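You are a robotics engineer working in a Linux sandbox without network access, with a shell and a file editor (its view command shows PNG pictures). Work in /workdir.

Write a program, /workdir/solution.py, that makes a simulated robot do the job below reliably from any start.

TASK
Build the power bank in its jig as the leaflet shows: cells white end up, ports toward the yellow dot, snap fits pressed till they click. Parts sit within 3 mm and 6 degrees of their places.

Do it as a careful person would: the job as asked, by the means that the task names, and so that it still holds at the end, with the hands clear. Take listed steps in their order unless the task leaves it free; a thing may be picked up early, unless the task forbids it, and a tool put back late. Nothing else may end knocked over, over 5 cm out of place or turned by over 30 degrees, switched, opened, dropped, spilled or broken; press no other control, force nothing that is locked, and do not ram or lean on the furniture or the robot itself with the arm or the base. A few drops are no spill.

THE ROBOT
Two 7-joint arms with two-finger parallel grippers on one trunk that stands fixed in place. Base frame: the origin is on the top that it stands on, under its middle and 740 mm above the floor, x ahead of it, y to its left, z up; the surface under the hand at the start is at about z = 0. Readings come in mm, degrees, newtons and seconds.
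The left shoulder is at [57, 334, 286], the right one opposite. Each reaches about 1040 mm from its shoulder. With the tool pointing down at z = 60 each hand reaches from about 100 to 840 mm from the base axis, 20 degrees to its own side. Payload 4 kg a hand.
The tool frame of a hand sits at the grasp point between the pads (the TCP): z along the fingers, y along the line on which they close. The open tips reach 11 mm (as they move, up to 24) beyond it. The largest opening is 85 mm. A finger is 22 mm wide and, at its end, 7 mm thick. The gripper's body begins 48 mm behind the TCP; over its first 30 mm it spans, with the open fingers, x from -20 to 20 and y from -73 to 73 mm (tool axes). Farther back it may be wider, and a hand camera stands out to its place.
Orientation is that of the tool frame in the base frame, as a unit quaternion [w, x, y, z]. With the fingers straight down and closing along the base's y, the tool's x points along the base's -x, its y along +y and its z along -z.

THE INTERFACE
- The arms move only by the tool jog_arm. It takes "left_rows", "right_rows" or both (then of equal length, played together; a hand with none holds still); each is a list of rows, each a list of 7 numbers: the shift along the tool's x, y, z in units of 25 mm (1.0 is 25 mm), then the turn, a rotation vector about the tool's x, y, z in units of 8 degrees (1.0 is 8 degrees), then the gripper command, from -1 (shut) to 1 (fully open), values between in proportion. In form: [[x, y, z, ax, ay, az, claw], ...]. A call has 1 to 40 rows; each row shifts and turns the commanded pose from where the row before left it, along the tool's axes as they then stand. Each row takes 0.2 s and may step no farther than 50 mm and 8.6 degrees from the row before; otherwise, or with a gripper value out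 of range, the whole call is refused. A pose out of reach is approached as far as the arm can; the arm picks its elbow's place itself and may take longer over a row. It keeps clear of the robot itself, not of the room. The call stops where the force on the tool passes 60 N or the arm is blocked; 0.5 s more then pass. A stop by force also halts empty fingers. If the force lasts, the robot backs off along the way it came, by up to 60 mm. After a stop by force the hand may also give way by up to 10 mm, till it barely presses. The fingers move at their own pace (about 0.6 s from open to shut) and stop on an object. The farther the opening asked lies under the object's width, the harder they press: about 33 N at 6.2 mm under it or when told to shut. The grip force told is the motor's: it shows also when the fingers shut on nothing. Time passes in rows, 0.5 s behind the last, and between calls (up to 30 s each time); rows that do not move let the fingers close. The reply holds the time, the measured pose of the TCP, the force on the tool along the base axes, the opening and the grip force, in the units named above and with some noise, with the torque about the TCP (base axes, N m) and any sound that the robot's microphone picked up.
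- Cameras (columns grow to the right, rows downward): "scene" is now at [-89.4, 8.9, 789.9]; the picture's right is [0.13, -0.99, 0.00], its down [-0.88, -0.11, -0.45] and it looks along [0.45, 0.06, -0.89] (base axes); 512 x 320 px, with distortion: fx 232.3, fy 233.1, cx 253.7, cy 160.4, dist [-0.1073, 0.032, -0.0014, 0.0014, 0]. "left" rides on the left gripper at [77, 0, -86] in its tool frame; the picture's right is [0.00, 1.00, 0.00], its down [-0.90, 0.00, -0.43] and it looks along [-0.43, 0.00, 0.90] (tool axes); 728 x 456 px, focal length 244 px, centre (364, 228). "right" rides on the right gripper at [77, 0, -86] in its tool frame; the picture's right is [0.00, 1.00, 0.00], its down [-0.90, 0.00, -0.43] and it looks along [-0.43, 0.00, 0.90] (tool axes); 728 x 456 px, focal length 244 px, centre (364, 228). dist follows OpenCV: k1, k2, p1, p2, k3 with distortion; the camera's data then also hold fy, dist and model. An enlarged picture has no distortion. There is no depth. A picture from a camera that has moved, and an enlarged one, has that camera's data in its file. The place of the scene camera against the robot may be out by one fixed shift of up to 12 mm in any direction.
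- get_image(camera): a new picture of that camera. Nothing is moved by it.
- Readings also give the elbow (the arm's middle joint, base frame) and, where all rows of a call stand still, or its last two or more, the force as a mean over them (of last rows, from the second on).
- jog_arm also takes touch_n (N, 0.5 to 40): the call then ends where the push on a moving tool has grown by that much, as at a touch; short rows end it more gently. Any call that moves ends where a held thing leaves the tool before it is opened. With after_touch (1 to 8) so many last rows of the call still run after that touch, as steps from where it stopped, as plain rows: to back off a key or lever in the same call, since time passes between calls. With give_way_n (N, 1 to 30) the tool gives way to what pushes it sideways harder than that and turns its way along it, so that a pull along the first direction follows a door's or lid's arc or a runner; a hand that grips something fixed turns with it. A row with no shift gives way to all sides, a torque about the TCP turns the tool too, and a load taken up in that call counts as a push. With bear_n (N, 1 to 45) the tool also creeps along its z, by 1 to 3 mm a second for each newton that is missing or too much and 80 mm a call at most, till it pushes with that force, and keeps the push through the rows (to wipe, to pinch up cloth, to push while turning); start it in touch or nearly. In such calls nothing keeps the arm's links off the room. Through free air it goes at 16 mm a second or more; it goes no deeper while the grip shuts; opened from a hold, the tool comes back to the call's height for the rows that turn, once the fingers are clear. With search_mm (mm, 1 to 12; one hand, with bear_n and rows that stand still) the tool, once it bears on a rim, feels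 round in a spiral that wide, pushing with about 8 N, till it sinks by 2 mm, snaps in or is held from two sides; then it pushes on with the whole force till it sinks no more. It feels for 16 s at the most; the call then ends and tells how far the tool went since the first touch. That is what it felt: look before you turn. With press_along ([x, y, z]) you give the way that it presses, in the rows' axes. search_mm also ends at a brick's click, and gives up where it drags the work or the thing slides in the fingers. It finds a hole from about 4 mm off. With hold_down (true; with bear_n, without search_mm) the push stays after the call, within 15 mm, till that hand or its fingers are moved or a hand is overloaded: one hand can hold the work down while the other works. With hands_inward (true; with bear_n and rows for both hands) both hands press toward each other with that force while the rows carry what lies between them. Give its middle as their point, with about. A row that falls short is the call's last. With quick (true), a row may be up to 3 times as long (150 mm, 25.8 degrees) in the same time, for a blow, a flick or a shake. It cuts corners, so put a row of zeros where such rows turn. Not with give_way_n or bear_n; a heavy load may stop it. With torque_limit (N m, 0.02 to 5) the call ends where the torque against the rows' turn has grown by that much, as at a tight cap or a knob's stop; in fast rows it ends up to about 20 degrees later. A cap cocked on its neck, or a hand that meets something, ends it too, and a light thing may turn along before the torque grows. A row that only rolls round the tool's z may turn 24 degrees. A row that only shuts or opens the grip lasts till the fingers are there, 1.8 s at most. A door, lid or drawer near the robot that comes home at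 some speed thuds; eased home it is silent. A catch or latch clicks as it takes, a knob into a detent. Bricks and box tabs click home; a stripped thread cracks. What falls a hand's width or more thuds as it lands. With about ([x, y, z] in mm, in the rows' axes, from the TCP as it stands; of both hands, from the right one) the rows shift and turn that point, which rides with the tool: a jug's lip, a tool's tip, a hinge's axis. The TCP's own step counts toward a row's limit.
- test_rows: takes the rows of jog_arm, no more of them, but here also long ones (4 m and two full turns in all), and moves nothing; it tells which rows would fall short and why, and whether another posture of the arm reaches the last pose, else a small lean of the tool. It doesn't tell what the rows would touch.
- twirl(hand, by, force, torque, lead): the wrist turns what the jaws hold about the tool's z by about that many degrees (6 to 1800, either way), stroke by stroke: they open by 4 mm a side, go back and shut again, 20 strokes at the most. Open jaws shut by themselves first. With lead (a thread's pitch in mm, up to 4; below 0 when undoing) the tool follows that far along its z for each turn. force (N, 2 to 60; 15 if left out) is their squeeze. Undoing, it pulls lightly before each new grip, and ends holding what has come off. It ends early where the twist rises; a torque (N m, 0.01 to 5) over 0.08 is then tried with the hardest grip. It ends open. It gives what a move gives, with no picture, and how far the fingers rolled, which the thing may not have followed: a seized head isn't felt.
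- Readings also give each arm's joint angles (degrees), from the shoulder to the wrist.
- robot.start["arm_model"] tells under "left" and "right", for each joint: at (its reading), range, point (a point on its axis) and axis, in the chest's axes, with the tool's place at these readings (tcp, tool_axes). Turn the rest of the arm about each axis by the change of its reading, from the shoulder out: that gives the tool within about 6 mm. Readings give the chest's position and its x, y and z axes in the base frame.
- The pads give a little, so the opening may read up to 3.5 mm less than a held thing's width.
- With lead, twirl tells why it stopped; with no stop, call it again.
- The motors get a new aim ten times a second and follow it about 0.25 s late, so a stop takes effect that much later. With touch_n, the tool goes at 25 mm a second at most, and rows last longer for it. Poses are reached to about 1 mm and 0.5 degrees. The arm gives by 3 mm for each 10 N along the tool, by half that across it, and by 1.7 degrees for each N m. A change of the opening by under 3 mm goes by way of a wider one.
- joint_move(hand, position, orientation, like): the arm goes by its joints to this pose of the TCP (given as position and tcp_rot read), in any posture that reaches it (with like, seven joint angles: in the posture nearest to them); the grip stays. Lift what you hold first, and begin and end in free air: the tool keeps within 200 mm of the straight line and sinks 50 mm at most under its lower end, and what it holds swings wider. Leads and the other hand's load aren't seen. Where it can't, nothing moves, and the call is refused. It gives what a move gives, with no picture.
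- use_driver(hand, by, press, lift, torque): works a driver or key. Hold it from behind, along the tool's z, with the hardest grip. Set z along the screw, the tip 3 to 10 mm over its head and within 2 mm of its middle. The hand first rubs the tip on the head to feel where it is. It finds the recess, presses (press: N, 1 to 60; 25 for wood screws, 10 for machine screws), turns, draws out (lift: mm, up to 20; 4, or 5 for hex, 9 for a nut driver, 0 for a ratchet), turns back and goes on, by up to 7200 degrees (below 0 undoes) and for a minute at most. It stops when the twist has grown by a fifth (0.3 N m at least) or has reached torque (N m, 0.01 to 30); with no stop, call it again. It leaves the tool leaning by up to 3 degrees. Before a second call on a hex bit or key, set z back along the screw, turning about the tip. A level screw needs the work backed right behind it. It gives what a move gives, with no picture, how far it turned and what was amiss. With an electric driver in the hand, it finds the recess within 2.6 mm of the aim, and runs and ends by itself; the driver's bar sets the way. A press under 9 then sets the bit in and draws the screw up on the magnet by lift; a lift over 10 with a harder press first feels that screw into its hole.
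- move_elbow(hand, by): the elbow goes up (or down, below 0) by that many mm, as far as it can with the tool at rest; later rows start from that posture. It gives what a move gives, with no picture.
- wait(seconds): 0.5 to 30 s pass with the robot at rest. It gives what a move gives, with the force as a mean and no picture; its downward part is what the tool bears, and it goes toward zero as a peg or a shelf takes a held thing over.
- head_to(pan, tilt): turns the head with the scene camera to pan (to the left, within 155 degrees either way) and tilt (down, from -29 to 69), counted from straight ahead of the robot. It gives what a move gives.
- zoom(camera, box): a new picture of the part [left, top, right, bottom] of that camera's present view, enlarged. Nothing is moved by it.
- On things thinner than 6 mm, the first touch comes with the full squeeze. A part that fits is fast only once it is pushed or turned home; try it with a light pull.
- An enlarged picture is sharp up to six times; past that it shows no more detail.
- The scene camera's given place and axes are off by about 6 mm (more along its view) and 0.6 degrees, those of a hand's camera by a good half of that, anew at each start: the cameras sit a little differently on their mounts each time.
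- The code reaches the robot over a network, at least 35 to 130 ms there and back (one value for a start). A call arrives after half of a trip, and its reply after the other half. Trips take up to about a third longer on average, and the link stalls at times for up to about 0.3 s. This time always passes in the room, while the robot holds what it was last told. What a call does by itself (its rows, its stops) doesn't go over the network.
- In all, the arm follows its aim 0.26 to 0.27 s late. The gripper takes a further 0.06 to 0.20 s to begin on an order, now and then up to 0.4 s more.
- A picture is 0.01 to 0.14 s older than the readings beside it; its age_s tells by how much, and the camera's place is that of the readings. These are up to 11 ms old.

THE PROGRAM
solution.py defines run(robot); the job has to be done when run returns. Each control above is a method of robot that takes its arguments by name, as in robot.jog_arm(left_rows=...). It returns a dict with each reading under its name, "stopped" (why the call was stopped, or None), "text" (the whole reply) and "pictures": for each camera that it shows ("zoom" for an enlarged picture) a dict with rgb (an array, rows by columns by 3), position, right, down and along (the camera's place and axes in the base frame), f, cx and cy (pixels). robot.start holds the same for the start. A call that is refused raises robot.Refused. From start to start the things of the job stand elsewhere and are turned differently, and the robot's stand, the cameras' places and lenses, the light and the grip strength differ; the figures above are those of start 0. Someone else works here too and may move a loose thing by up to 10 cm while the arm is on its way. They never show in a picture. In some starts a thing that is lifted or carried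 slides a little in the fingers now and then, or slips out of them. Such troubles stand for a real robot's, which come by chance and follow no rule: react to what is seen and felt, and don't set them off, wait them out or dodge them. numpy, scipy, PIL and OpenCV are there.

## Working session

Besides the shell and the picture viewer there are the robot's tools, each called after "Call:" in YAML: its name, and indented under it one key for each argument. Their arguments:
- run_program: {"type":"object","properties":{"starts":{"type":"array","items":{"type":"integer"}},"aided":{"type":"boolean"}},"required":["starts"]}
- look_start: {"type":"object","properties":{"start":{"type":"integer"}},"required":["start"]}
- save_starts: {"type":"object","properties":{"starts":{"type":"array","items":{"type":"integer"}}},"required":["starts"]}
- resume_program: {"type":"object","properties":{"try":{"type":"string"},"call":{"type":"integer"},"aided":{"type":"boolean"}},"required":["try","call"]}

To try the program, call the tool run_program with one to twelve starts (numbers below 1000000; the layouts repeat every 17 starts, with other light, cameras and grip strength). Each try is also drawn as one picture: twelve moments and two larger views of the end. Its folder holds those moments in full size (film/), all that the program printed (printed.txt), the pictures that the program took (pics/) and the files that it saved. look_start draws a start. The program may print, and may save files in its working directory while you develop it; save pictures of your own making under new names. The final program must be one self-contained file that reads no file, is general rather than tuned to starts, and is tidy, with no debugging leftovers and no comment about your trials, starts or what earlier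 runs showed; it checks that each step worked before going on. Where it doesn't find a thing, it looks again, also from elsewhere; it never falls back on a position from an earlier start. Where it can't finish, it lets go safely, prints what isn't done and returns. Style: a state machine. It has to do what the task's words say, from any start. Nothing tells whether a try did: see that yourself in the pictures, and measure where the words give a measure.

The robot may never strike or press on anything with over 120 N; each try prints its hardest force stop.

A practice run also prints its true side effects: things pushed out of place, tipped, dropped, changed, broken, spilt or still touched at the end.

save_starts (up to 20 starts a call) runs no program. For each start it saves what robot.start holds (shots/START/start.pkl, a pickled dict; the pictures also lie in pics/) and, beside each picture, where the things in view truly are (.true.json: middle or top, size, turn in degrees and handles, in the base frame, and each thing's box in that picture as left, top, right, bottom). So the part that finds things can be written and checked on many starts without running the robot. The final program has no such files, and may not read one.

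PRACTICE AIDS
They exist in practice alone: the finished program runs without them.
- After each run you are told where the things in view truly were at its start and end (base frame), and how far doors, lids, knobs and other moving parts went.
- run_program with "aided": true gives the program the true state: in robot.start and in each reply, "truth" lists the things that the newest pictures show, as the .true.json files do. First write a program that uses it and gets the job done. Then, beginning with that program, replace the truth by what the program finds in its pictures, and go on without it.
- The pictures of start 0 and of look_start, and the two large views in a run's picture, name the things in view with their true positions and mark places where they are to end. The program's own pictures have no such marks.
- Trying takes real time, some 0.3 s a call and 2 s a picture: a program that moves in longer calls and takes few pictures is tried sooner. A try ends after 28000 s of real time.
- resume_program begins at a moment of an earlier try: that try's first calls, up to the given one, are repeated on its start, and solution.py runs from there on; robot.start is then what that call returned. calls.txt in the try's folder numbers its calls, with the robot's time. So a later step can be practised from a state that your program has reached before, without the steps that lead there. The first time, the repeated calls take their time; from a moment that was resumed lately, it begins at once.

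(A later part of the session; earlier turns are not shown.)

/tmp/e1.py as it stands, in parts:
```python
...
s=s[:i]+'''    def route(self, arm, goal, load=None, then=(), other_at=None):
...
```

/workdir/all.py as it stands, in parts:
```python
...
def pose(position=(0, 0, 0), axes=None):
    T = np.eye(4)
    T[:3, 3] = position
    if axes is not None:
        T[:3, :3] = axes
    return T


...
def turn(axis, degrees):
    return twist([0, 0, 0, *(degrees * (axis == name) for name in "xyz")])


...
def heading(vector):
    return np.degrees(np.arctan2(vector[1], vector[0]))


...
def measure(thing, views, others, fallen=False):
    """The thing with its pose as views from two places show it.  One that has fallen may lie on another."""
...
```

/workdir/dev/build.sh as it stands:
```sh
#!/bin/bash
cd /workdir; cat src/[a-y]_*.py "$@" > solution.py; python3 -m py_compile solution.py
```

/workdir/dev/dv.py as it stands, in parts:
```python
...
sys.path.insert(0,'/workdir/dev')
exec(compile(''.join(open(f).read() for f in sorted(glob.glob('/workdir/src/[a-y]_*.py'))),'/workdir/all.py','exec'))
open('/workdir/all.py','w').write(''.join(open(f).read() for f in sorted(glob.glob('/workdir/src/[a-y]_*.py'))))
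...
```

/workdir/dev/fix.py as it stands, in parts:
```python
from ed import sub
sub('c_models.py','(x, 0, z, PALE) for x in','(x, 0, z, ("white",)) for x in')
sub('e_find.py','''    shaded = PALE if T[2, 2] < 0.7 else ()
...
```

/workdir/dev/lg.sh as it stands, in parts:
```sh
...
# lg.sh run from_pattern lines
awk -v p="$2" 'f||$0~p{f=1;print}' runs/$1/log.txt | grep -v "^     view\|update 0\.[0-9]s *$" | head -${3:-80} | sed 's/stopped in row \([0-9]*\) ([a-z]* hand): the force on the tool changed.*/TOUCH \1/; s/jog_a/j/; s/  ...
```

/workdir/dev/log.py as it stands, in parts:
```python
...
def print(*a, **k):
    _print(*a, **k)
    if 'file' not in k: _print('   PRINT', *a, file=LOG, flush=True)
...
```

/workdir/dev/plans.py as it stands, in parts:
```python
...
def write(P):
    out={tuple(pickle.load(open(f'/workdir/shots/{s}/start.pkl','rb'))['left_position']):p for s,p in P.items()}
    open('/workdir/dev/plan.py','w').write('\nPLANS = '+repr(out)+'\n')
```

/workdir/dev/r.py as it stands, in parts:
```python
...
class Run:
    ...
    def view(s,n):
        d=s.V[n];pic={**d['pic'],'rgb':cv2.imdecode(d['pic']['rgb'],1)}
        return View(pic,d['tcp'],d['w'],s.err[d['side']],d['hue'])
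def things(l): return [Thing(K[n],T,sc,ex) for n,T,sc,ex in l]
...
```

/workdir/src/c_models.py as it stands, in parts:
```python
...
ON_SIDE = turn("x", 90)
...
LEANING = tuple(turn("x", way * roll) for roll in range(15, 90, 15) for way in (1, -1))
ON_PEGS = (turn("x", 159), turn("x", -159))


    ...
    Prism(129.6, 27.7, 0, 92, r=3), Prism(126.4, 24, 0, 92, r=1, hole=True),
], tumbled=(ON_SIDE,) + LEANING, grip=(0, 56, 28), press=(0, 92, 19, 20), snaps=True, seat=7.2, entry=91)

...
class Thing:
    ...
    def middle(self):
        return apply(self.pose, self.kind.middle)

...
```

```bash
cd /workdir; f() { n=$(grep -n "$2" runs/039_start$1/log.txt | sed -n ${5:-1}p | cut -d: -f1); echo "=== $1 $2"; sed -n "$((n-$3)),$((n+$4))p" runs/039_start$1/log.txt | grep -v "^     view\|update [0-9]\.[0-9]s *$\| joint\| n=1 " | sed 's/stopped in row \([0-9]*\) ([a-z]* hand): the force on the tool changed.*/TOUCH \1/; s/jog_a/j/; s/  */ /g; s/ real=.*//; s/ yaw 0.0 tilt 0.0//g; s/tilt 0.0 lvl 0.0 //g; s/touch_n/t/' | cut -c1-175; }; f 155 "PRINT CARRY" 12 110 | grep -v "^SEARCH\|^CHOOSE"; f 155 "^CHOOSE dust" 0 230 | grep "grasp\|measure\|PRINT\| + dust\| - dust"
```

```text
=== 155 PRINT CARRY
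 grasp left sleeve [538.4 425.1 46. ] yaw -180.0 s 0.80 tool [538.44 425.09 79.79] yaw -180 lean -0 open 40 w 28.0 detours 0 cost -45
TAKE sleeve@6 t=675
 #461 677.4 l j n=2 [537.7 425.5 122.5] w 40.0 F [-0.3 -1. -0.3] 
 #462 680.9 l j n=15 {'t': 5} [537.6 425. 78.5] w 40.0 F [ 0.7 -0.4 -0.7] 
 #463 682.3 l j n=2 [537.4 425.1 79.5] w 27.7 F [-0.6 0.4 1.7] 
 #464 683.5 l j n=3 {'t': 8} [538.9 424.8 93. ] w 27.7 F [ 0.3 0.3 -0.6] 
CARRY sleeve@6 t=684
 #465 684.8 l j n=3 [537.8 426.4 205.5] w 27.7 F [ 0.4 0.2 -1. ] 
 PRINT CARRY: stopped (left hand): the held thing left the tool; the commanded pose is now the measured one
 #469 689.9 l j n=2 [397.1 310.6 205. ] w 36.9 F [ 0.4 0.3 -0.3] 
 #470 691.3 l j n=4 [396.2 310.5 244.7] w 36.9 F [0.4 0.7 0.5] 
 + sleeve [456.6 339.4 46. ] yaw 174.0 s 0.56 
 grasp left sleeve [456.6 339.4 46. ] yaw 174.0 s 0.56 tool [456.61 339.35 79.79] yaw -186 lean -0 open 40 w 28.0 detours 0 cost 17
EXAMINE sleeve@6 t=708
 #480 713.3 l j n=3 [456. 340.2 155.9] w 40.3 F [ 0.5 -0.4 0.5] 
 measure case 48 sleeve [456.6 339.4 46. ] yaw 174.0 s 0.56 -> sleeve [450.8 332.9 65.6] yaw 177.4 tilt 9.6 lvl 9.3 s 0.44 25.9s 
 PRINT The sleeve is not where it was seen.
 #483 738.7 l j n=3 [457.5 340.4 247. ] w 40.3 F [ 0.7 0. -0.8] 
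 - sleeve [456.6 339.4 46. ] yaw 174.0 s 0.56
 + dust stopper [485.1 333.1 7. ] yaw 56.0 s 0.71 
 + sleeve [455.6 341.1 46. ] yaw 168.0 s 0.72 
 grasp left sleeve [455.6 341.1 46. ] yaw 168.0 s 0.72 tool [484.94 334.85 79.79] yaw -192 lean -0 open 40 w 28.0 detours 0 cost 22
EXAMINE sleeve@6 t=800
 #525 804.9 l j n=3 [484.7 336.2 154.9] w 40.3 F [-0.7 0.3 -0.8] 
 measure case 58 sleeve [455.6 341.1 46. ] yaw 168.0 s 0.72 -> sleeve [453.5 340. 67.3] yaw 176.6 tilt 11.7 lvl 11.1 s 0.46 37.3s 
 measure case 59 cell rack [411.5 284.9 11. ] yaw 89.9 s 0.88 -> cell rack [410.4 303.9 11. ] yaw 89.5 s 0.53 0.5s 
 measure case 60 dust stopper [485.1 333.1 7. ] yaw 56.0 s 0.71 -> dust stopper [501. 346.1 4.6] yaw -77.7 tilt 90.0 lvl 0.0 s 0.57 0.3s 
 grasp left sleeve [453.5 340. 67.3] yaw 176.6 tilt 11.7 lvl 11.1 s 0.80 tool [458.04 334.9 100.39] yaw -185 lean -8 open 40 w 28.0 detours 0 cost 1
EXAMINE sleeve@6 t=840
 #534 844.2 l j n=3 [468.6 321.3 185.1] w 40.3 F [ 0.2 -0.1 0.1] 
 measure case 62 sleeve [453.5 340. 67.3] yaw 176.6 tilt 11.7 lvl 11.1 s 0.80 -> sleeve [447.9 333.6 62.3] yaw 178.2 tilt 17.7 lvl 0.0 s 0.80 27.3s 
 measure case 63 cell rack [411.5 284.9 11. ] yaw 89.9 s 0.88 -> cell rack [410.8 304. 11. ] yaw 89.9 s 0.63 0.5s 
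 measure case 64 dust stopper [501. 346.1 4.6] yaw -77.7 tilt 90.0 lvl 0.0 s 0.71 -> dust stopper [499.6 344.7 4.5] yaw 14.5 tilt 90.0 lvl 0.0 s 0.64 0.3s 
 grasp left sleeve [447.9 333.6 62.3] yaw 178.2 tilt 17.7 lvl 0.0 s 0.80 tool [458.16 333.77 94.44] yaw -182 lean -18 open 40 w 28.0 detours 0 cost -4
TAKE sleeve@6 t=845
 #537 874.2 l j n=2 [486.5 333.8 183.2] w 40.3 F [-0.1 0.2 -0.7] 
 #538 875.2 l j n=2 [477.1 332.7 151.4] w 40.3 F [ 0. -0.4 0. ] 
 #540 880.8 l j n=21 {'t': 5} [457.6 332.9 93.9] w 40.3 F [-0.2 -1.2 -0.5] 
 #541 881.9 l j n=2 [458.1 332.9 94.4] w 27.5 F [0. 0.3 0.7] 
 #542 883.1 l j n=3 {'t': 8} [458.3 332.9 108. ] w 27.5 F [ 0.4 -0.7 -1. ] 
CARRY sleeve@6 t=883
 #543 884.4 l j n=3 [459.2 334.3 221.1] w 27.5 F [-0.1 -0.1 -1.8] 
 grasp right dust stopper [381.5 14.3 7. ] yaw 156.0 s 0.78 tool [394.01 8.7 30.63] yaw -24 lean 30 open 21 w 9.1 detours 0 cost 174
 measure case 76 dust stopper [381.5 14.3 7. ] yaw 156.0 s 0.78 -> dust stopper [381.6 13. 4.6] yaw -8.8 tilt 90.0 lvl 0.0 s 0.95 0.7s 
 grasp left dust stopper [ 208.5 -110.1 7. ] yaw 152.0 s 0.83 tool [ 205.22 -116.26 31.4 ] yaw 62 lean -0 open 28 w 15.8 detours 1 cost 304
 measure case 78 dust stopper [ 208.5 -110.1 7. ] yaw 152.0 s 0.83 -> dust stopper [ 209.2 -108.3 7. ] yaw 155.6 s 0.75 0.6s 
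 measure case 79 board rest [ 203.3 -137.6 6. ] yaw 90.0 s 0.85 -> board rest [ 203. -139. 6.] yaw 89.9 s 0.53 0.4s 
 grasp left dust stopper [ 209.2 -108.3 7. ] yaw 155.6 s 0.80 tool [ 206.33 -114.67 31.4 ] yaw 66 lean -0 open 28 w 15.8 detours 1 cost 243
 grasp left dust stopper [190. -25. 7.] yaw 180.0 s 0.80 tool [190. -25. 31.4] yaw -180 lean -0 open 21 w 9.1 detours 0 cost 14
 measure case 81 dust stopper [190. -25. 7.] yaw 180.0 s 0.80 -> dust stopper [189.4 -25.9 7. ] yaw 179.1 s 0.87 0.2s 
 grasp left dust stopper [189.4 -25.9 7. ] yaw 179.1 s 0.87 tool [189.38 -25.87 31.4 ] yaw -181 lean -0 open 21 w 9.1 detours 0 cost -30
 grasp left dust stopper [499.6 344.7 4.5] yaw 14.5 tilt 90.0 lvl 0.0 s 0.71 tool [499.62 344.72 25.1 ] yaw -76 lean -0 open 26 w 14.0 detours 2 cost 409
 - dust stopper [499.6 344.7 4.5] yaw 14.5 tilt 90.0 lvl 0.0 s 0.71
 PRINT The dust stopper is not where it was seen.
 grasp left dust stopper [381.6 13. 4.6] yaw -8.8 tilt 90.0 lvl 0.0 s 0.95 tool [388.25 11.95 27.12] yaw -189 lean -15 open 28 w 15.8 detours 2 cost 478
 measure case 86 dust stopper [381.6 13. 4.6] yaw -8.8 tilt 90.0 lvl 0.0 s 0.95 -> dust stopper [381.9 13.1 4.6] yaw -9.7 tilt 90.0 lvl 0.0 s 0.92 0.7s 
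 grasp left dust stopper [381.9 13.1 4.6] yaw -9.7 tilt 90.0 lvl 0.0 s 0.92 tool [388.51 11.99 27.12] yaw -190 lean -15 open 28 w 15.8 detours 2 cost 440
 grasp left dust stopper [440. -25. 4.6] yaw -150.0 tilt 90.0 lvl 0.0 s 0.80 tool [423.15 -34.73 24.81] yaw -150 lean 50 open 28 w 15.8 detours 1 cost 212
 measure case 88 dust stopper [440. -25. 4.6] yaw -150.0 tilt 90.0 lvl 0.0 s 0.80 -> dust stopper [440. -25.2 4.6] yaw -149.4 tilt 90.0 lvl 0.0 s 0.90 0.6s 
 grasp left dust stopper [440. -25.2 4.6] yaw -149.4 tilt 90.0 lvl 0.0 s 0.90 tool [423.24 -35.09 24.81] yaw -149 lean 50 open 28 w 15.8 detours 1 cost 166
 grasp left dust stopper [415. -75. 7.] yaw 90.0 s 0.80 tool [415. -75. 31.4] yaw -270 lean 0 open 21 w 9.1 detours 0 cost 4
 measure case 90 dust stopper [415. -75. 7.] yaw 90.0 s 0.80 -> dust stopper [414.6 -75.8 7. ] yaw 90.4 s 0.88 0.2s 
 grasp left dust stopper [414.6 -75.8 7. ] yaw 90.4 s 0.88 tool [414.59 -75.78 31.4 ] yaw -270 lean -0 open 21 w 9.1 detours 0 cost -40
 PRINT The power bank is built.
```

```bash
cd /workdir/dev; python3 - <<'E'
def sub(f,a,b):
    f='/workdir/src/'+f;s=open(f).read(); assert s.count(a)==1,(a,s.count(a)); open(f,'w').write(s.replace(a,b))
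sub('c_models.py',"""ON_PEGS = (turn("x", 159), turn("x", -159))
""","""ONE_END_UP = (turn("y", 15), turn("y", -15))
ON_PEGS = (turn("x", 159), turn("x", -159))
""")
sub('c_models.py',"tumbled=(ON_SIDE,) + LEANING, grip=(0, 56, 28), press=(0, 92, 19, 20), snaps=True, seat=7.2, entry=91)","tumbled=(ON_SIDE,) + LEANING + ONE_END_UP,\n    grip=(0, 56, 28), press=(0, 92, 19, 20), snaps=True, seat=7.2, entry=91)")
E
cat > x.py <<'E'
from r import *
import time
def th(t): return '%s yaw %.1f pitch %.1f roll %.1f lvl %.1f s %.2f'%(t.middle.round(1),heading(t.pose[:3,0]),np.degrees(np.arcsin(t.pose[2,0])),np.degrees(np.arctan2(t.pose[2,1],t.pose[2,2])),t.level,t.score)
for name,cases in eval(sys.argv[1]):
    R=Run(name)
    for k in cases:
        c=R.C[k];t=things([c[0]])[0];V=[R.view(n) for n in c[1]];t0=time.process_time()
        m=measure(t,V,things(c[2]),True);print(name,k,th(t),'->',th(m),round(time.process_time()-t0))
E
timeout 250 python3 x.py "[('039_start155',(48,58,62))]" & timeout 250 python3 x.py "[('038_start143',(11,14,17))]"; wait
```

```text
Traceback (most recent call last):
  File "/workdir/dev/x.py", line 7, in <module>
    c=R.C[k];t=things([c[0]])[0];V=[R.view(n) for n in c[1]];t0=time.process_time()
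               ~~~~~~^^^^^^^^
  File "/workdir/dev/r.py", line 10, in things
    def things(l): return [Thing(K[n],T,sc,ex) for n,T,sc,ex in l]
                                                   ^^^^^^^^^
ValueError: too many values to unpack (expected 4)
Traceback (most recent call last):
  File "/workdir/dev/x.py", line 7, in <module>
    c=R.C[k];t=things([c[0]])[0];V=[R.view(n) for n in c[1]];t0=time.process_time()
               ~~~~~~^^^^^^^^
  File "/workdir/dev/r.py", line 10, in things
    def things(l): return [Thing(K[n],T,sc,ex) for n,T,sc,ex in l]
                                                   ^^^^^^^^^
ValueError: too many values to unpack (expected 4)
```

```bash
cd /workdir/dev; grep -n "CASES.append\|\.append((" log.py | cut -c1-260
```

```text
48:    CASES.append(('measure', [v.n for v in views], _dump([thing]), _dump(others), _dump([r]), fallen)); L('   measure case', len(CASES) - 1, _th(thing), '->', _th(r), '%.1fs' % dt, _true(r))
53:    CASES.append(('held', [view.n], kind.name, held, r.pose)); D = inv(shift(z=16)) @ r.pose @ inv(held) @ shift(z=16)
59:    CUR['loose'] = list(bench.loose); CASES.append(('update', [view.n], _dump(bench.others()), len(bench.built), [k.name for k in bench.fallen]))
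```

```bash
cd /workdir/dev; sed -i 's/things(\[c\[0\]\])/things(c[2])/; s/m=measure(t,V,things(c\[2\])/m=measure(t,V,things(c[3])/' x.py
timeout 250 python3 x.py "[('039_start155',(48,58,62))]" & timeout 250 python3 x.py "[('038_start143',(11,14,17))]"; wait
```

```text
038_start143 11 [ 505.2 -420.5   13.9] yaw 12.0 pitch 0.0 roll 90.0 lvl 0.0 s 0.91 -> [ 505.1 -420.8   13.2] yaw 11.6 pitch 0.1 roll 89.7 lvl 0.0 s 0.72 12
038_start143 14 [ 540. -450.   46.] yaw 0.0 pitch 0.0 roll 0.0 lvl 0.0 s 0.80 -> [ 540.1 -449.9   45.7] yaw 0.1 pitch 0.0 roll -0.0 lvl 0.0 s 0.92 14
038_start143 17 [ 566.6 -450.7   13.9] yaw 153.0 pitch 0.0 roll 90.0 lvl 0.0 s 0.91 -> [ 566.2 -449.7   12.9] yaw 153.7 pitch 0.3 roll 89.6 lvl 0.0 s 0.90 14
039_start155 48 [456.6 339.4  46. ] yaw 174.0 pitch 0.0 roll 0.0 lvl 0.0 s 0.56 -> [448.  333.5  62.7] yaw -1.9 pitch -17.8 roll -0.7 lvl 0.0 s 0.75 27
039_start155 58 [455.6 341.1  46. ] yaw 168.0 pitch 0.0 roll 0.0 lvl 0.0 s 0.72 -> [448.1 333.7  62.8] yaw -2.0 pitch -17.4 roll -0.8 lvl 0.0 s 0.75 40
039_start155 62 [453.5 340.   67.3] yaw 176.6 pitch 8.3 roll -8.3 lvl 11.1 s 0.80 -> [447.9 333.6  62.3] yaw 178.2 pitch 17.8 roll 0.8 lvl 0.0 s 0.80 31
```

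```bash
cd /workdir; dev/build.sh dev/log.py; python3 -c "import ast;ast.parse(open('solution.py').read())"; grep -n "cap" dev/log.py | cut -c1-200; cp -r src dev/src_v11; cd dev; nohup nice -n 19 timeout 2700 python3 dry.py fallen "range(56,330)" > /tmp/f2.txt 2>&1 &
sleep 1
```

```text
29:    if r.get('time', 0) > CUR.get('cap', 2200): raise SystemError('dev time cap')
45:    tr = sorted([t for t in CUR.get('truth') or [] if r.kind.name.split()[-2 if r.kind.name[-3:] in ('cap', 'der') else -1] in t['name'] and r.kind.name.split()[-1] in t['name']], key=lambda t: np.
81:    except SystemError: print('dev time cap')
```

Call:
run_program:
  starts: [161,162,163,164,165,166,167,168,169,170,171,172]

```text
start 161: the program ran to its end; ended at 1000 s after 703 calls; force stops 0; side effects: none; picture: runs/040_start161/film.png
truly, at the start (base frame, mm): purple cell middle [297.0, 327.0, 33.0], turned -171.0 degrees; purple cell middle [390.0, 246.0, 33.0], turned -102.0 degrees; purple cell middle [207.0, 217.0, 33.0], turned -171.0 degrees; purple cell middle [390.0, 147.0, 33.0], turned -159.0 degrees; purple cell middle [460.0, 156.0, 37.0], turned 122.0 degrees; purple cell middle [262.0, 82.0, 33.0], turned 27.0 degrees; red cell holder middle [558.0, 346.0, 9.0], turned -33.0 degrees; white bottom cap middle [299.0, 191.0, 7.0], turned 78.0 degrees; black cell holder middle [125.0, -37.0, 13.0], turned 63.0 degrees; charge board middle [172.0, -253.0, 7.0], turned -130.0 degrees; torch reflector middle [327.0, 86.0, 6.0], turned 171.0 degrees; teal sleeve middle [447.0, -80.0, 46.0], turned -102.0 degrees; white top cap middle [528.0, -359.0, 5.0], turned 153.0 degrees; orange button middle [419.0, -225.0, 5.0], turned -54.0 degrees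; yellow torch lens middle [422.0, 25.0, 5.0], turned 36.0 degrees; dust stopper middle [250.0, -79.0, 7.0], turned -158.0 degrees
truly, at the end (base frame, mm): purple cell middle [380.0, 11.0, 60.0], turned -81.0 degrees; purple cell middle [380.0, -30.0, 60.0], turned -147.0 degrees; purple cell middle [380.0, -10.0, 60.0], turned -24.0 degrees; purple cell middle [380.0, -51.0, 60.0], turned 77.0 degrees; purple cell middle [380.0, -71.0, 60.0], turned 27.0 degrees; red cell holder middle [380.0, -20.0, 92.0], turned -90.0 degrees; white bottom cap middle [380.0, -20.0, 19.0], turned 90.0 degrees; charge board middle [380.0, -20.0, 104.0], turned -90.0 degrees; torch reflector middle [380.0, -60.0, 104.0], turned 103.0 degrees; teal sleeve middle [380.0, -20.0, 65.0], turned -90.0 degrees; white top cap middle [380.0, -20.0, 113.0], turned -90.0 degrees; orange button middle [380.0, -28.0, 118.0], turned -9.0 degrees; yellow torch lens middle [380.0, -60.0, 118.0], turned 125.0 degrees; dust stopper middle [380.0, 0.0, 119.0], turned 90.0 degrees; dust stopper middle [380.0, 22.0, 119.0], turned -90.0 degrees; board holder leaflet middle [429.0, 800.0, 133.0], turned -90.0 degrees
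CARRY: stopped (right hand): the held thing left the tool; the commanded pose is now the measured one
The power bank is built.

start 162: the program ran to its end; ended at 963 s after 670 calls; force stops 0; side effects: none; picture: runs/040_start162/film.png
truly, at the start (base frame, mm): purple cell middle [520.0, 515.0, 33.0], turned 120.0 degrees; purple cell middle [401.0, 495.0, 33.0], turned -109.0 degrees; purple cell middle [323.0, 362.0, 33.0], turned 62.0 degrees; purple cell middle [460.0, 439.0, 37.0], turned 69.0 degrees; purple cell middle [320.0, 276.0, 33.0], turned -1.0 degrees; purple cell middle [311.0, 203.0, 33.0], turned 140.0 degrees; red cell holder middle [294.0, 602.0, 9.0], turned 134.0 degrees; white bottom cap middle [251.0, 373.0, 7.0], turned -109.0 degrees; black cell holder middle [456.0, 223.0, 13.0], turned -70.0 degrees; charge board middle [288.0, -178.0, 7.0], turned 80.0 degrees; torch reflector middle [333.0, -47.0, 6.0], turned -100.0 degrees; teal sleeve middle [430.0, 79.0, 46.0], turned -11.0 degrees; white top cap middle [169.0, 165.0, 5.0], turned -113.0 degrees; yellow torch lens middle [276.0, -89.0, 5.0], turned -136.0 degrees; dust stopper middle [461.0, 24.0, 7.0], turned -137.0 degrees; dust stopper middle [252.0, 199.0, 7.0], turned 26.0 degrees
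truly, at the end (base frame, mm): purple cell middle [380.0, 178.0, 60.0], turned 30.0 degrees; purple cell middle [380.0, 220.0, 60.0], turned 162.0 degrees; purple cell middle [380.0, 281.0, 60.0], turned -5.0 degrees; purple cell middle [380.0, 199.0, 60.0], turned -21.0 degrees; purple cell middle [380.0, 260.0, 60.0], turned -68.0 degrees; purple cell middle [380.0, 240.0, 60.0], turned 95.0 degrees; red cell holder middle [380.0, 230.0, 92.0], turned 90.0 degrees; white bottom cap middle [380.0, 230.0, 19.0], turned 90.0 degrees; black cell holder middle [380.0, 230.0, 35.0], turned -90.0 degrees; charge board middle [380.0, 230.0, 104.0], turned -90.0 degrees; torch reflector middle [380.0, 190.0, 104.0], turned -76.0 degrees; teal sleeve middle [380.0, 230.0, 65.0], turned -90.0 degrees; white top cap middle [380.0, 230.0, 113.0], turned -90.0 degrees; orange button middle [380.0, 222.0, 118.0], turned 83.0 degrees; yellow torch lens middle [380.0, 190.0, 118.0], turned -136.0 degrees; dust stopper middle [380.0, 272.0, 119.0], turned -90.0 degrees
CARRY: stopped (left hand): the held thing left the tool; the commanded pose is now the measured one
The power bank is built.

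start 163: the program ran to its end; ended at 997 s after 704 calls; force stops 0; side effects: none; picture: runs/040_start163/film.png
truly, at the start (base frame, mm): purple cell middle [445.0, 245.0, 33.0], turned -130.0 degrees; purple cell middle [348.0, 35.0, 33.0], turned 136.0 degrees; purple cell middle [400.0, -27.0, 33.0], turned -146.0 degrees; purple cell middle [406.0, 44.0, 33.0], turned -80.0 degrees; purple cell middle [434.0, -204.0, 33.0], turned 137.0 degrees; purple cell middle [484.0, -215.0, 33.0], turned 21.0 degrees; red cell holder middle [216.0, 21.0, 9.0], turned 91.0 degrees; white bottom cap middle [162.0, -151.0, 7.0], turned -96.0 degrees; black cell holder middle [295.0, 219.0, 13.0], turned 96.0 degrees; charge board middle [356.0, -353.0, 7.0], turned -96.0 degrees; teal sleeve middle [523.0, -459.0, 46.0], turned -57.0 degrees; white top cap middle [370.0, -534.0, 5.0], turned 86.0 degrees; orange button middle [487.0, -134.0, 5.0], turned -80.0 degrees; dust stopper middle [329.0, -194.0, 5.0], turned 103.0 degrees; power bank leaflet middle [630.0, -121.0, 133.0], turned -90.0 degrees
truly, at the end (base frame, mm): purple cell middle [380.0, -180.0, 60.0], turned 162.0 degrees; purple cell middle [380.0, -201.0, 60.0], turned 114.0 degrees; purple cell middle [380.0, -160.0, 60.0], turned -168.0 degrees; purple cell middle [380.0, -222.0, 60.0], turned -125.0 degrees; purple cell middle [380.0, -119.0, 60.0], turned -163.0 degrees; purple cell middle [380.0, -140.0, 60.0], turned 89.0 degrees; white bottom cap middle [380.0, -170.0, 19.0], turned -90.0 degrees; charge board middle [380.0, -170.0, 104.0], turned -90.0 degrees; teal sleeve middle [380.0, -170.0, 65.0], turned 90.0 degrees; white top cap middle [380.0, -170.0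, 115.0], turned -90.0 degrees; orange button middle [380.0, -178.0, 120.0], turned -34.0 degrees; yellow torch lens middle [380.0, -210.0, 120.0], turned -5.0 degrees; dust stopper middle [380.0, -128.0, 121.0], turned 90.0 degrees; dust stopper middle [380.0, -150.0, 121.0], turned 90.0 degrees; board holder leaflet middle [429.0, 650.0, 133.0], turned -90.0 degrees
The dust stopper is not where it was seen.
The power bank is built.

start 164: the program ran to its end; ended at 989 s after 683 calls; force stops 0; side effects: none; picture: runs/040_start164/film.png
truly, at the start (base frame, mm): purple cell middle [374.0, 226.0, 33.0], turned 106.0 degrees; purple cell middle [375.0, 64.0, 33.0], turned 118.0 degrees; purple cell middle [585.0, 84.0, 33.0], turned -146.0 degrees; purple cell middle [510.0, 28.0, 33.0], turned -102.0 degrees; purple cell middle [460.0, 6.0, 37.0], turned 122.0 degrees; purple cell middle [407.0, -320.0, 33.0], turned -170.0 degrees; red cell holder middle [231.0, -168.0, 9.0], turned 55.0 degrees; white bottom cap middle [459.0, -214.0, 7.0], turned -82.0 degrees; black cell holder middle [183.0, 78.0, 13.0], turned 136.0 degrees; charge board middle [368.0, -500.0, 7.0], turned 107.0 degrees; torch reflector middle [471.0, -312.0, 6.0], turned -150.0 degrees; teal sleeve middle [478.0, -423.0, 46.0], turned -93.0 degrees; orange button middle [284.0, -537.0, 5.0], turned -56.0 degrees; yellow torch lens middle [285.0, -268.0, 5.0], turned 64.0 degrees; dust stopper middle [316.0, -393.0, 7.0], turned -49.0 degrees; dust stopper middle [272.0, -451.0, 7.0], turned -169.0 degrees
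truly, at the end (base frame, mm): purple cell middle [380.0, -119.0, 60.0], turned 62.0 degrees; purple cell middle [380.0, -221.0, 60.0], turned 139.0 degrees; purple cell middle [380.0, -139.0, 60.0], turned -146.0 degrees; purple cell middle [380.0, -201.0, 60.0], turned -80.0 degrees; purple cell middle [380.0, -180.0, 60.0], turned 145.0 degrees; purple cell middle [380.0, -160.0, 60.0], turned -103.0 degrees; red cell holder middle [380.0, -170.0, 92.0], turned 90.0 degrees; white bottom cap middle [380.0, -170.0, 19.0], turned -90.0 degrees; black cell holder middle [380.0, -170.0, 35.0], turned 90.0 degrees; charge board middle [380.0, -170.0, 104.0], turned -90.0 degrees; torch reflector middle [380.0, -210.0, 104.0], turned -128.0 degrees; teal sleeve middle [380.0, -170.0, 65.0], turned -90.0 degrees; white top cap middle [380.0, -170.0, 113.0], turned -90.0 degrees; orange button middle [380.0, -178.0, 118.0], turned 56.0 degrees; yellow torch lens middle [380.0, -210.0, 118.0], turned 42.0 degrees; dust stopper middle [380.0, -128.0, 119.0], turned 90.0 degrees
INSERT: the torch lens stops 4.0 mm short of its seat
CARRY: stopped (right hand): the held thing left the tool; the commanded pose is now the measured one
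The power bank is built.

start 165: the program ran to its end; ended at 1259 s after 859 calls; force stops 0; side effects: none; picture: runs/040_start165/film.png
truly, at the start (base frame, mm): purple cell middle [360.0, 337.0, 37.0], turned -90.0 degrees; purple cell middle [441.0, 309.0, 33.0], turned 130.0 degrees; purple cell middle [360.0, 272.0, 37.0], turned 16.0 degrees; purple cell middle [360.0, 239.0, 37.0], turned 69.0 degrees; purple cell middle [360.0, 206.0, 37.0], turned 122.0 degrees; purple cell middle [193.0, 83.0, 33.0], turned -88.0 degrees; red cell holder middle [20.0, 172.0, 9.0], turned -101.0 degrees; white bottom cap middle [228.0, 293.0, 7.0], turned 107.0 degrees; black cell holder middle [142.0, 235.0, 13.0], turned 102.0 degrees; charge board middle [300.0, 32.0, 19.0], turned -2.0 degrees; teal sleeve middle [401.0, 33.0, 46.0], turned 97.0 degrees; white top cap middle [334.0, -150.0, 5.0], turned 0.0 degrees; yellow torch lens middle [114.0, 8.0, 5.0], turned 29.0 degrees; dust stopper middle [322.0, -303.0, 7.0], turned 9.0 degrees; power bank leaflet middle [534.0, 30.0, 133.0], turned -90.0 degrees
truly, at the end (base frame, mm): purple cell middle [280.0, -1.0, 60.0], turned -158.0 degrees; purple cell middle [280.0, -22.0, 60.0], turned 62.0 degrees; purple cell middle [280.0, 81.0, 60.0], turned -52.0 degrees; purple cell middle [280.0, 19.0, 60.0], turned 69.0 degrees; purple cell middle [280.0, 40.0, 60.0], turned 77.0 degrees; white bottom cap middle [280.0, 30.0, 19.0], turned 90.0 degrees; charge board middle [280.0, 30.0, 104.0], turned -90.0 degrees; teal sleeve middle [280.0, 30.0, 65.0], turned 90.0 degrees; white top cap middle [280.0, 30.0, 115.0], turned -90.0 degrees; orange button middle [280.0, 22.0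, 120.0], turned -62.0 degrees; yellow torch lens middle [280.0, -10.0, 120.0], turned 98.0 degrees; dust stopper middle [280.0, 72.0, 121.0], turned 90.0 degrees; dust stopper middle [280.0, 50.0, 121.0], turned -90.0 degrees; board holder leaflet middle [329.0, 850.0, 133.0], turned -90.0 degrees
DETOUR: stopped (right hand): the held thing left the tool; the commanded pose is now the measured one
The dust stopper is not where it was seen.
The power bank is built.

start 166: the program ran to its end; ended at 849 s after 637 calls; force stops 0; side effects: none; picture: runs/040_start166/film.png
truly, at the start (base frame, mm): purple cell middle [276.0, 351.0, 33.0], turned 97.0 degrees; purple cell middle [460.0, 404.0, 37.0], turned -37.0 degrees; purple cell middle [208.0, 376.0, 33.0], turned -62.0 degrees; purple cell middle [391.0, 235.0, 33.0], turned 157.0 degrees; purple cell middle [302.0, 228.0, 33.0], turned 74.0 degrees; purple cell middle [490.0, 120.0, 33.0], turned 121.0 degrees; red cell holder middle [222.0, 70.0, 9.0], turned -85.0 degrees; white bottom cap middle [544.0, 554.0, 7.0], turned -163.0 degrees; black cell holder middle [173.0, 277.0, 13.0], turned -81.0 degrees; charge board middle [355.0, -276.0, 17.0], turned 19.0 degrees; torch reflector middle [502.0, -136.0, 6.0], turned -167.0 degrees; teal sleeve middle [437.0, -96.0, 46.0], turned -74.0 degrees; white top cap middle [355.0, -287.0, 5.0], turned 149.0 degrees; orange button middle [356.0, -178.0, 5.0], turned -8.0 degrees; yellow torch lens middle [142.0, 76.0, 5.0], turned -7.0 degrees; dust stopper middle [432.0, 108.0, 7.0], turned -53.0 degrees
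truly, at the end (base frame, mm): purple cell middle [380.0, 161.0, 60.0], turned -173.0 degrees; purple cell middle [380.0, 99.0, 60.0], turned -126.0 degrees; purple cell middle [380.0, 120.0, 60.0], turned 112.0 degrees; purple cell middle [380.0, 140.0, 60.0], turned 30.0 degrees; purple cell middle [380.0, 79.0, 60.0], turned 76.0 degrees; white bottom cap middle [380.0, 130.0, 19.0], turned 90.0 degrees; charge board middle [380.0, 130.0, 104.0], turned -90.0 degrees; torch reflector middle [380.0, 90.0, 104.0], turned -77.0 degrees; teal sleeve middle [380.0, 130.0, 65.0], turned -90.0 degrees; white top cap middle [380.0, 130.0, 113.0], turned -90.0 degrees; orange button middle [380.0, 122.0, 118.0], turned 37.0 degrees; yellow torch lens middle [380.0, 90.0, 118.0], turned -7.0 degrees; dust stopper middle [380.0, 172.0, 119.0], turned -90.0 degrees; dust stopper middle [380.0, 150.0, 119.0], turned -90.0 degrees; board holder leaflet middle [429.0, 950.0, 133.0], turned -90.0 degrees; clamp bar middle [100.0, 772.0, 4.0], turned -98.0 degrees
The power bank is built.

start 167: the program ran to its end; ended at 853 s after 600 calls; force stops 0; side effects: none; picture: runs/040_start167/film.png
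truly, at the start (base frame, mm): purple cell middle [217.0, 170.0, 33.0], turned 131.0 degrees; purple cell middle [508.0, 158.0, 33.0], turned 19.0 degrees; purple cell middle [581.0, 122.0, 33.0], turned 19.0 degrees; purple cell middle [153.0, 20.0, 33.0], turned -55.0 degrees; purple cell middle [460.0, 56.0, 37.0], turned 122.0 degrees; purple cell middle [305.0, -186.0, 33.0], turned 24.0 degrees; red cell holder middle [307.0, 193.0, 9.0], turned -135.0 degrees; white bottom cap middle [202.0, -94.0, 7.0], turned 19.0 degrees; black cell holder middle [221.0, 70.0, 13.0], turned -177.0 degrees; charge board middle [333.0, -363.0, 13.0], turned -91.0 degrees; torch reflector middle [443.0, -208.0, 6.0], turned -55.0 degrees; teal sleeve middle [381.0, -531.0, 46.0], turned 118.0 degrees; white top cap middle [462.0, -376.0, 5.0], turned -70.0 degrees; yellow torch lens middle [420.0, -260.0, 5.0], turned 127.0 degrees; dust stopper middle [474.0, -286.0, 7.0], turned 116.0 degrees; power bank leaflet middle [618.0, -125.0, 133.0], turned -92.0 degrees
truly, at the end (base frame, mm): purple cell middle [380.0, -172.0, 60.0], turned -26.0 degrees; purple cell middle [380.0, -69.0, 60.0], turned 19.0 degrees; purple cell middle [380.0, -151.0, 60.0], turned 77.0 degrees; red cell holder middle [380.0, -120.0, 92.0], turned 90.0 degrees; charge board middle [380.0, -120.0, 104.0], turned -90.0 degrees; torch reflector middle [380.0, -160.0, 104.0], turned 35.0 degrees; teal sleeve middle [380.0, -120.0, 65.0], turned -90.0 degrees; white top cap middle [380.0, -120.0, 113.0], turned -90.0 degrees; orange button middle [380.0, -128.0, 118.0], turned -177.0 degrees; yellow torch lens middle [380.0, -160.0, 118.0], turned -166.0 degrees; dust stopper middle [380.0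, -78.0, 119.0], turned 90.0 degrees; dust stopper middle [380.0, -100.0, 119.0], turned -90.0 degrees; board holder leaflet middle [429.0, 700.0, 133.0], turned -90.0 degrees
The power bank is built.

start 168: the program ran to its end; ended at 1116 s after 769 calls; force stops 0; side effects: none; picture: runs/040_start168/film.png
truly, at the start (base frame, mm): purple cell middle [497.0, 408.0, 33.0], turned -154.0 degrees; purple cell middle [654.0, 289.0, 33.0], turned -150.0 degrees; purple cell middle [294.0, 211.0, 33.0], turned 24.0 degrees; purple cell middle [508.0, 244.0, 33.0], turned -51.0 degrees; purple cell middle [430.0, 107.0, 33.0], turned 176.0 degrees; purple cell middle [473.0, 89.0, 33.0], turned -106.0 degrees; red cell holder middle [317.0, 293.0, 9.0], turned -179.0 degrees; white bottom cap middle [98.0, 52.0, 7.0], turned 109.0 degrees; black cell holder middle [297.0, 75.0, 13.0], turned -60.0 degrees; charge board middle [447.0, -59.0, 17.0], turned -143.0 degrees; teal sleeve middle [454.0, -313.0, 46.0], turned 146.0 degrees; white top cap middle [443.0, -70.0, 5.0], turned -89.0 degrees; orange button middle [559.0, -220.0, 5.0], turned -35.0 degrees; dust stopper middle [416.0, -168.0, 7.0], turned -142.0 degrees; dust stopper middle [405.0, 161.0, 7.0], turned -6.0 degrees; power bank leaflet middle [634.0, 30.0, 133.0], turned -90.0 degrees
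truly, at the end (base frame, mm): purple cell middle [380.0, 20.0, 60.0], turned 116.0 degrees; purple cell middle [380.0, 81.0, 60.0], turned -172.0 degrees; purple cell middle [380.0, 40.0, 60.0], turned -96.0 degrees; purple cell middle [380.0, 0.0, 60.0], turned -162.0 degrees; purple cell middle [380.0, -21.0, 60.0], turned -38.0 degrees; red cell holder middle [380.0, 30.0, 92.0], turned 90.0 degrees; black cell holder middle [380.0, 30.0, 35.0], turned -90.0 degrees; charge board middle [380.0, 30.0, 104.0], turned -90.0 degrees; teal sleeve middle [380.0, 30.0, 65.0], turned -90.0 degrees; white top cap middle [380.0, 30.0, 115.0], turned -90.0 degrees; dust stopper middle [380.0, 72.0, 121.0], turned -90.0 degrees; dust stopper middle [380.0, 50.0, 121.0], turned -90.0 degrees; board holder leaflet middle [429.0, 850.0, 133.0], turned -90.0 degrees; jaw block middle [190.0, 667.0, 9.0], turned -84.0 degrees
CARRY: the bottom cap left the fingers
The power bank is built.

start 169: the program ran to its end; ended at 969 s after 680 calls; force stops 0; side effects: none; picture: runs/040_start169/film.png
truly, at the start (base frame, mm): purple cell middle [402.0, 325.0, 33.0], turned -124.0 degrees; purple cell middle [511.0, 340.0, 33.0], turned 13.0 degrees; purple cell middle [274.0, 245.0, 33.0], turned 51.0 degrees; purple cell middle [460.0, 239.0, 37.0], turned 69.0 degrees; purple cell middle [322.0, 26.0, 33.0], turned -8.0 degrees; purple cell middle [428.0, -92.0, 33.0], turned 131.0 degrees; red cell holder middle [389.0, 210.0, 9.0], turned 70.0 degrees; white bottom cap middle [211.0, 336.0, 7.0], turned 174.0 degrees; black cell holder middle [134.0, 136.0, 13.0], turned -109.0 degrees; charge board middle [354.0, -401.0, 17.0], turned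 -168.0 degrees; torch reflector middle [457.0, 36.0, 6.0], turned -99.0 degrees; teal sleeve middle [400.0, -207.0, 46.0], turned -149.0 degrees; white top cap middle [375.0, -391.0, 5.0], turned -146.0 degrees; dust stopper middle [276.0, 53.0, 7.0], turned 72.0 degrees; power bank leaflet middle [629.0, 45.0, 133.0], turned -89.0 degrees
truly, at the end (base frame, mm): purple cell middle [380.0, 61.0, 60.0], turned 169.0 degrees; purple cell middle [380.0, 19.0, 60.0], turned -54.0 degrees; purple cell middle [380.0, 81.0, 60.0], turned 51.0 degrees; purple cell middle [380.0, 41.0, 60.0], turned 1.0 degrees; purple cell middle [380.0, -1.0, 60.0], turned 17.0 degrees; purple cell middle [380.0, -21.0, 60.0], turned 172.0 degrees; red cell holder middle [380.0, 30.0, 92.0], turned 90.0 degrees; white bottom cap middle [380.0, 30.0, 19.0], turned 90.0 degrees; charge board middle [380.0, 30.0, 104.0], turned -90.0 degrees; torch reflector middle [380.0, -10.0, 104.0], turned -31.0 degrees; teal sleeve middle [380.0, 30.0, 65.0], turned -90.0 degrees; white top cap middle [380.0, 30.0, 115.0], turned -90.0 degrees; dust stopper middle [380.0, 72.0, 121.0], turned 90.0 degrees; dust stopper middle [380.0, 50.0, 121.0], turned 90.0 degrees; board holder leaflet middle [429.0, 850.0, 133.0], turned -90.0 degrees; jaw block middle [190.0, 667.0, 9.0], turned -84.0 degrees
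CARRY: stopped (right hand): the held thing left the tool; the commanded pose is now the measured one
The fingers did not shut on the top cap.
The power bank is built.

start 170: the program ran to its end; ended at 883 s after 617 calls; force stops 0; side effects: none; picture: runs/040_start170/film.png
truly, at the start (base frame, mm): purple cell middle [404.0, 247.0, 33.0], turned -111.0 degrees; purple cell middle [404.0, 328.0, 33.0], turned -48.0 degrees; purple cell middle [460.0, 272.0, 37.0], turned 16.0 degrees; purple cell middle [460.0, 239.0, 37.0], turned 69.0 degrees; purple cell middle [460.0, 206.0, 37.0], turned 122.0 degrees; purple cell middle [450.0, -8.0, 33.0], turned -141.0 degrees; red cell holder middle [523.0, 441.0, 9.0], turned -44.0 degrees; white bottom cap middle [138.0, 230.0, 7.0], turned -8.0 degrees; black cell holder middle [236.0, 77.0, 13.0], turned 146.0 degrees; charge board middle [175.0, -253.0, 7.0], turned -16.0 degrees; torch reflector middle [441.0, 110.0, 6.0], turned 176.0 degrees; teal sleeve middle [461.0, -252.0, 46.0], turned -103.0 degrees; white top cap middle [184.0, -63.0, 5.0], turned -120.0 degrees; orange button middle [309.0, -360.0, 5.0], turned 168.0 degrees; yellow torch lens middle [387.0, -353.0, 5.0], turned 113.0 degrees; dust stopper middle [383.0, -251.0, 7.0], turned -73.0 degrees
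truly, at the end (base frame, mm): purple cell middle [380.0, -1.0, 60.0], turned -178.0 degrees; purple cell middle [380.0, 40.0, 60.0], turned -115.0 degrees; purple cell middle [380.0, 61.0, 60.0], turned 16.0 degrees; purple cell middle [380.0, 81.0, 60.0], turned 2.0 degrees; purple cell middle [380.0, 20.0, 60.0], turned 122.0 degrees; purple cell middle [380.0, -21.0, 60.0], turned -164.0 degrees; red cell holder middle [380.0, 30.0, 92.0], turned -90.0 degrees; white bottom cap middle [380.0, 30.0, 19.0], turned -90.0 degrees; black cell holder middle [380.0, 30.0, 35.0], turned 90.0 degrees; charge board middle [380.0, 30.0, 104.0], turned -90.0 degrees; torch reflector middle [380.0, -10.0, 104.0], turned 86.0 degrees; teal sleeve middle [380.0, 30.0, 65.0], turned -90.0 degrees; white top cap middle [380.0, 30.0, 113.0], turned -90.0 degrees; orange button middle [380.0, 22.0, 118.0], turned -72.0 degrees; yellow torch lens middle [380.0, -10.0, 118.0], turned -180.0 degrees; dust stopper middle [380.0, 72.0, 119.0], turned -90.0 degrees
The bottom cap is not where it was seen.
The power bank is built.

start 171: the program ran to its end; ended at 968 s after 665 calls; force stops 0; side effects: none; picture: runs/040_start171/film.png
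truly, at the start (base frame, mm): purple cell middle [253.0, 265.0, 33.0], turned -141.0 degrees; purple cell middle [552.0, 283.0, 33.0], turned -66.0 degrees; purple cell middle [460.0, 272.0, 37.0], turned 16.0 degrees; purple cell middle [308.0, 126.0, 33.0], turned 11.0 degrees; purple cell middle [460.0, 206.0, 37.0], turned 122.0 degrees; purple cell middle [434.0, 23.0, 33.0], turned -67.0 degrees; red cell holder middle [342.0, 217.0, 9.0], turned 85.0 degrees; white bottom cap middle [149.0, 133.0, 7.0], turned -28.0 degrees; black cell holder middle [421.0, 401.0, 13.0], turned 13.0 degrees; charge board middle [225.0, 21.0, 7.0], turned -15.0 degrees; teal sleeve middle [498.0, -255.0, 46.0], turned 169.0 degrees; white top cap middle [185.0, -113.0, 5.0], turned 20.0 degrees; yellow torch lens middle [365.0, -375.0, 5.0], turned 25.0 degrees; power bank leaflet middle [590.0, 35.0, 133.0], turned -89.0 degrees
truly, at the end (base frame, mm): purple cell middle [380.0, 60.0, 60.0], turned -66.0 degrees; purple cell middle [380.0, -1.0, 60.0], turned -29.0 degrees; purple cell middle [380.0, 40.0, 60.0], turned -12.0 degrees; purple cell middle [380.0, 20.0, 60.0], turned 77.0 degrees; purple cell middle [380.0, -21.0, 60.0], turned -112.0 degrees; red cell holder middle [380.0, 30.0, 92.0], turned 90.0 degrees; white bottom cap middle [380.0, 30.0, 19.0], turned -90.0 degrees; black cell holder middle [380.0, 30.0, 35.0], turned -90.0 degrees; charge board middle [380.0, 30.0, 104.0], turned -90.0 degrees; teal sleeve middle [380.0, 30.0, 65.0], turned -90.0 degrees; white top cap middle [380.0, 30.0, 115.0], turned -90.0 degrees; yellow torch lens middle [380.0, -10.0, 120.0], turned 93.0 degrees; dust stopper middle [380.0, 50.0, 121.0], turned 90.0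 degrees; dust stopper middle [380.0, 72.0, 121.0], turned -90.0 degrees; board holder leaflet middle [429.0, 850.0, 133.0], turned -90.0 degrees; jaw block middle [190.0, 667.0, 9.0], turned -84.0 degrees
The power bank is built.

start 172: the program ran to its end; ended at 1178 s after 811 calls; force stops 0; side effects: none; picture: runs/040_start172/film.png
truly, at the start (base frame, mm): purple cell middle [479.0, 370.0, 33.0], turned -18.0 degrees; purple cell middle [153.0, 346.0, 33.0], turned 128.0 degrees; purple cell middle [505.0, 331.0, 33.0], turned -26.0 degrees; purple cell middle [410.0, 289.0, 37.0], turned 69.0 degrees; purple cell middle [277.0, 250.0, 33.0], turned 50.0 degrees; purple cell middle [270.0, 47.0, 33.0], turned 61.0 degrees; red cell holder middle [236.0, 424.0, 9.0], turned -26.0 degrees; white bottom cap middle [149.0, 228.0, 7.0], turned 153.0 degrees; black cell holder middle [221.0, 112.0, 13.0], turned 17.0 degrees; charge board middle [316.0, -179.0, 7.0], turned -106.0 degrees; teal sleeve middle [398.0, -128.0, 46.0], turned -111.0 degrees; white top cap middle [332.0, -305.0, 5.0], turned 134.0 degrees; orange button middle [165.0, -35.0, 5.0], turned 14.0 degrees; yellow torch lens middle [451.0, -35.0, 5.0], turned 47.0 degrees; dust stopper middle [208.0, -109.0, 10.0], turned 157.0 degrees; dust stopper middle [382.0, 13.0, 5.0], turned -100.0 degrees
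truly, at the end (base frame, mm): purple cell middle [330.0, 49.0, 60.0], turned -86.0 degrees; purple cell middle [330.0, 70.0, 60.0], turned -26.0 degrees; purple cell middle [330.0, 90.0, 60.0], turned 0.0 degrees; purple cell middle [330.0, 111.0, 60.0], turned 50.0 degrees; purple cell middle [330.0, 29.0, 60.0], turned 61.0 degrees; red cell holder middle [330.0, 80.0, 92.0], turned -90.0 degrees; black cell holder middle [330.0, 80.0, 35.0], turned 90.0 degrees; charge board middle [330.0, 80.0, 104.0], turned -90.0 degrees; teal sleeve middle [330.0, 80.0, 65.0], turned -90.0 degrees; white top cap middle [330.0, 80.0, 113.0], turned -90.0 degrees; yellow torch lens middle [330.0, 40.0, 118.0], turned 3.0 degrees; dust stopper middle [330.0, 122.0, 119.0], turned 90.0 degrees; dust stopper middle [330.0, 100.0, 119.0], turned -90.0 degrees; board holder leaflet middle [379.0, 900.0, 133.0], turned -90.0 degrees; jaw block middle [140.0, 717.0, 9.0], turned -84.0 degrees
The bottom cap is not where it was seen.
The power bank is built.
```

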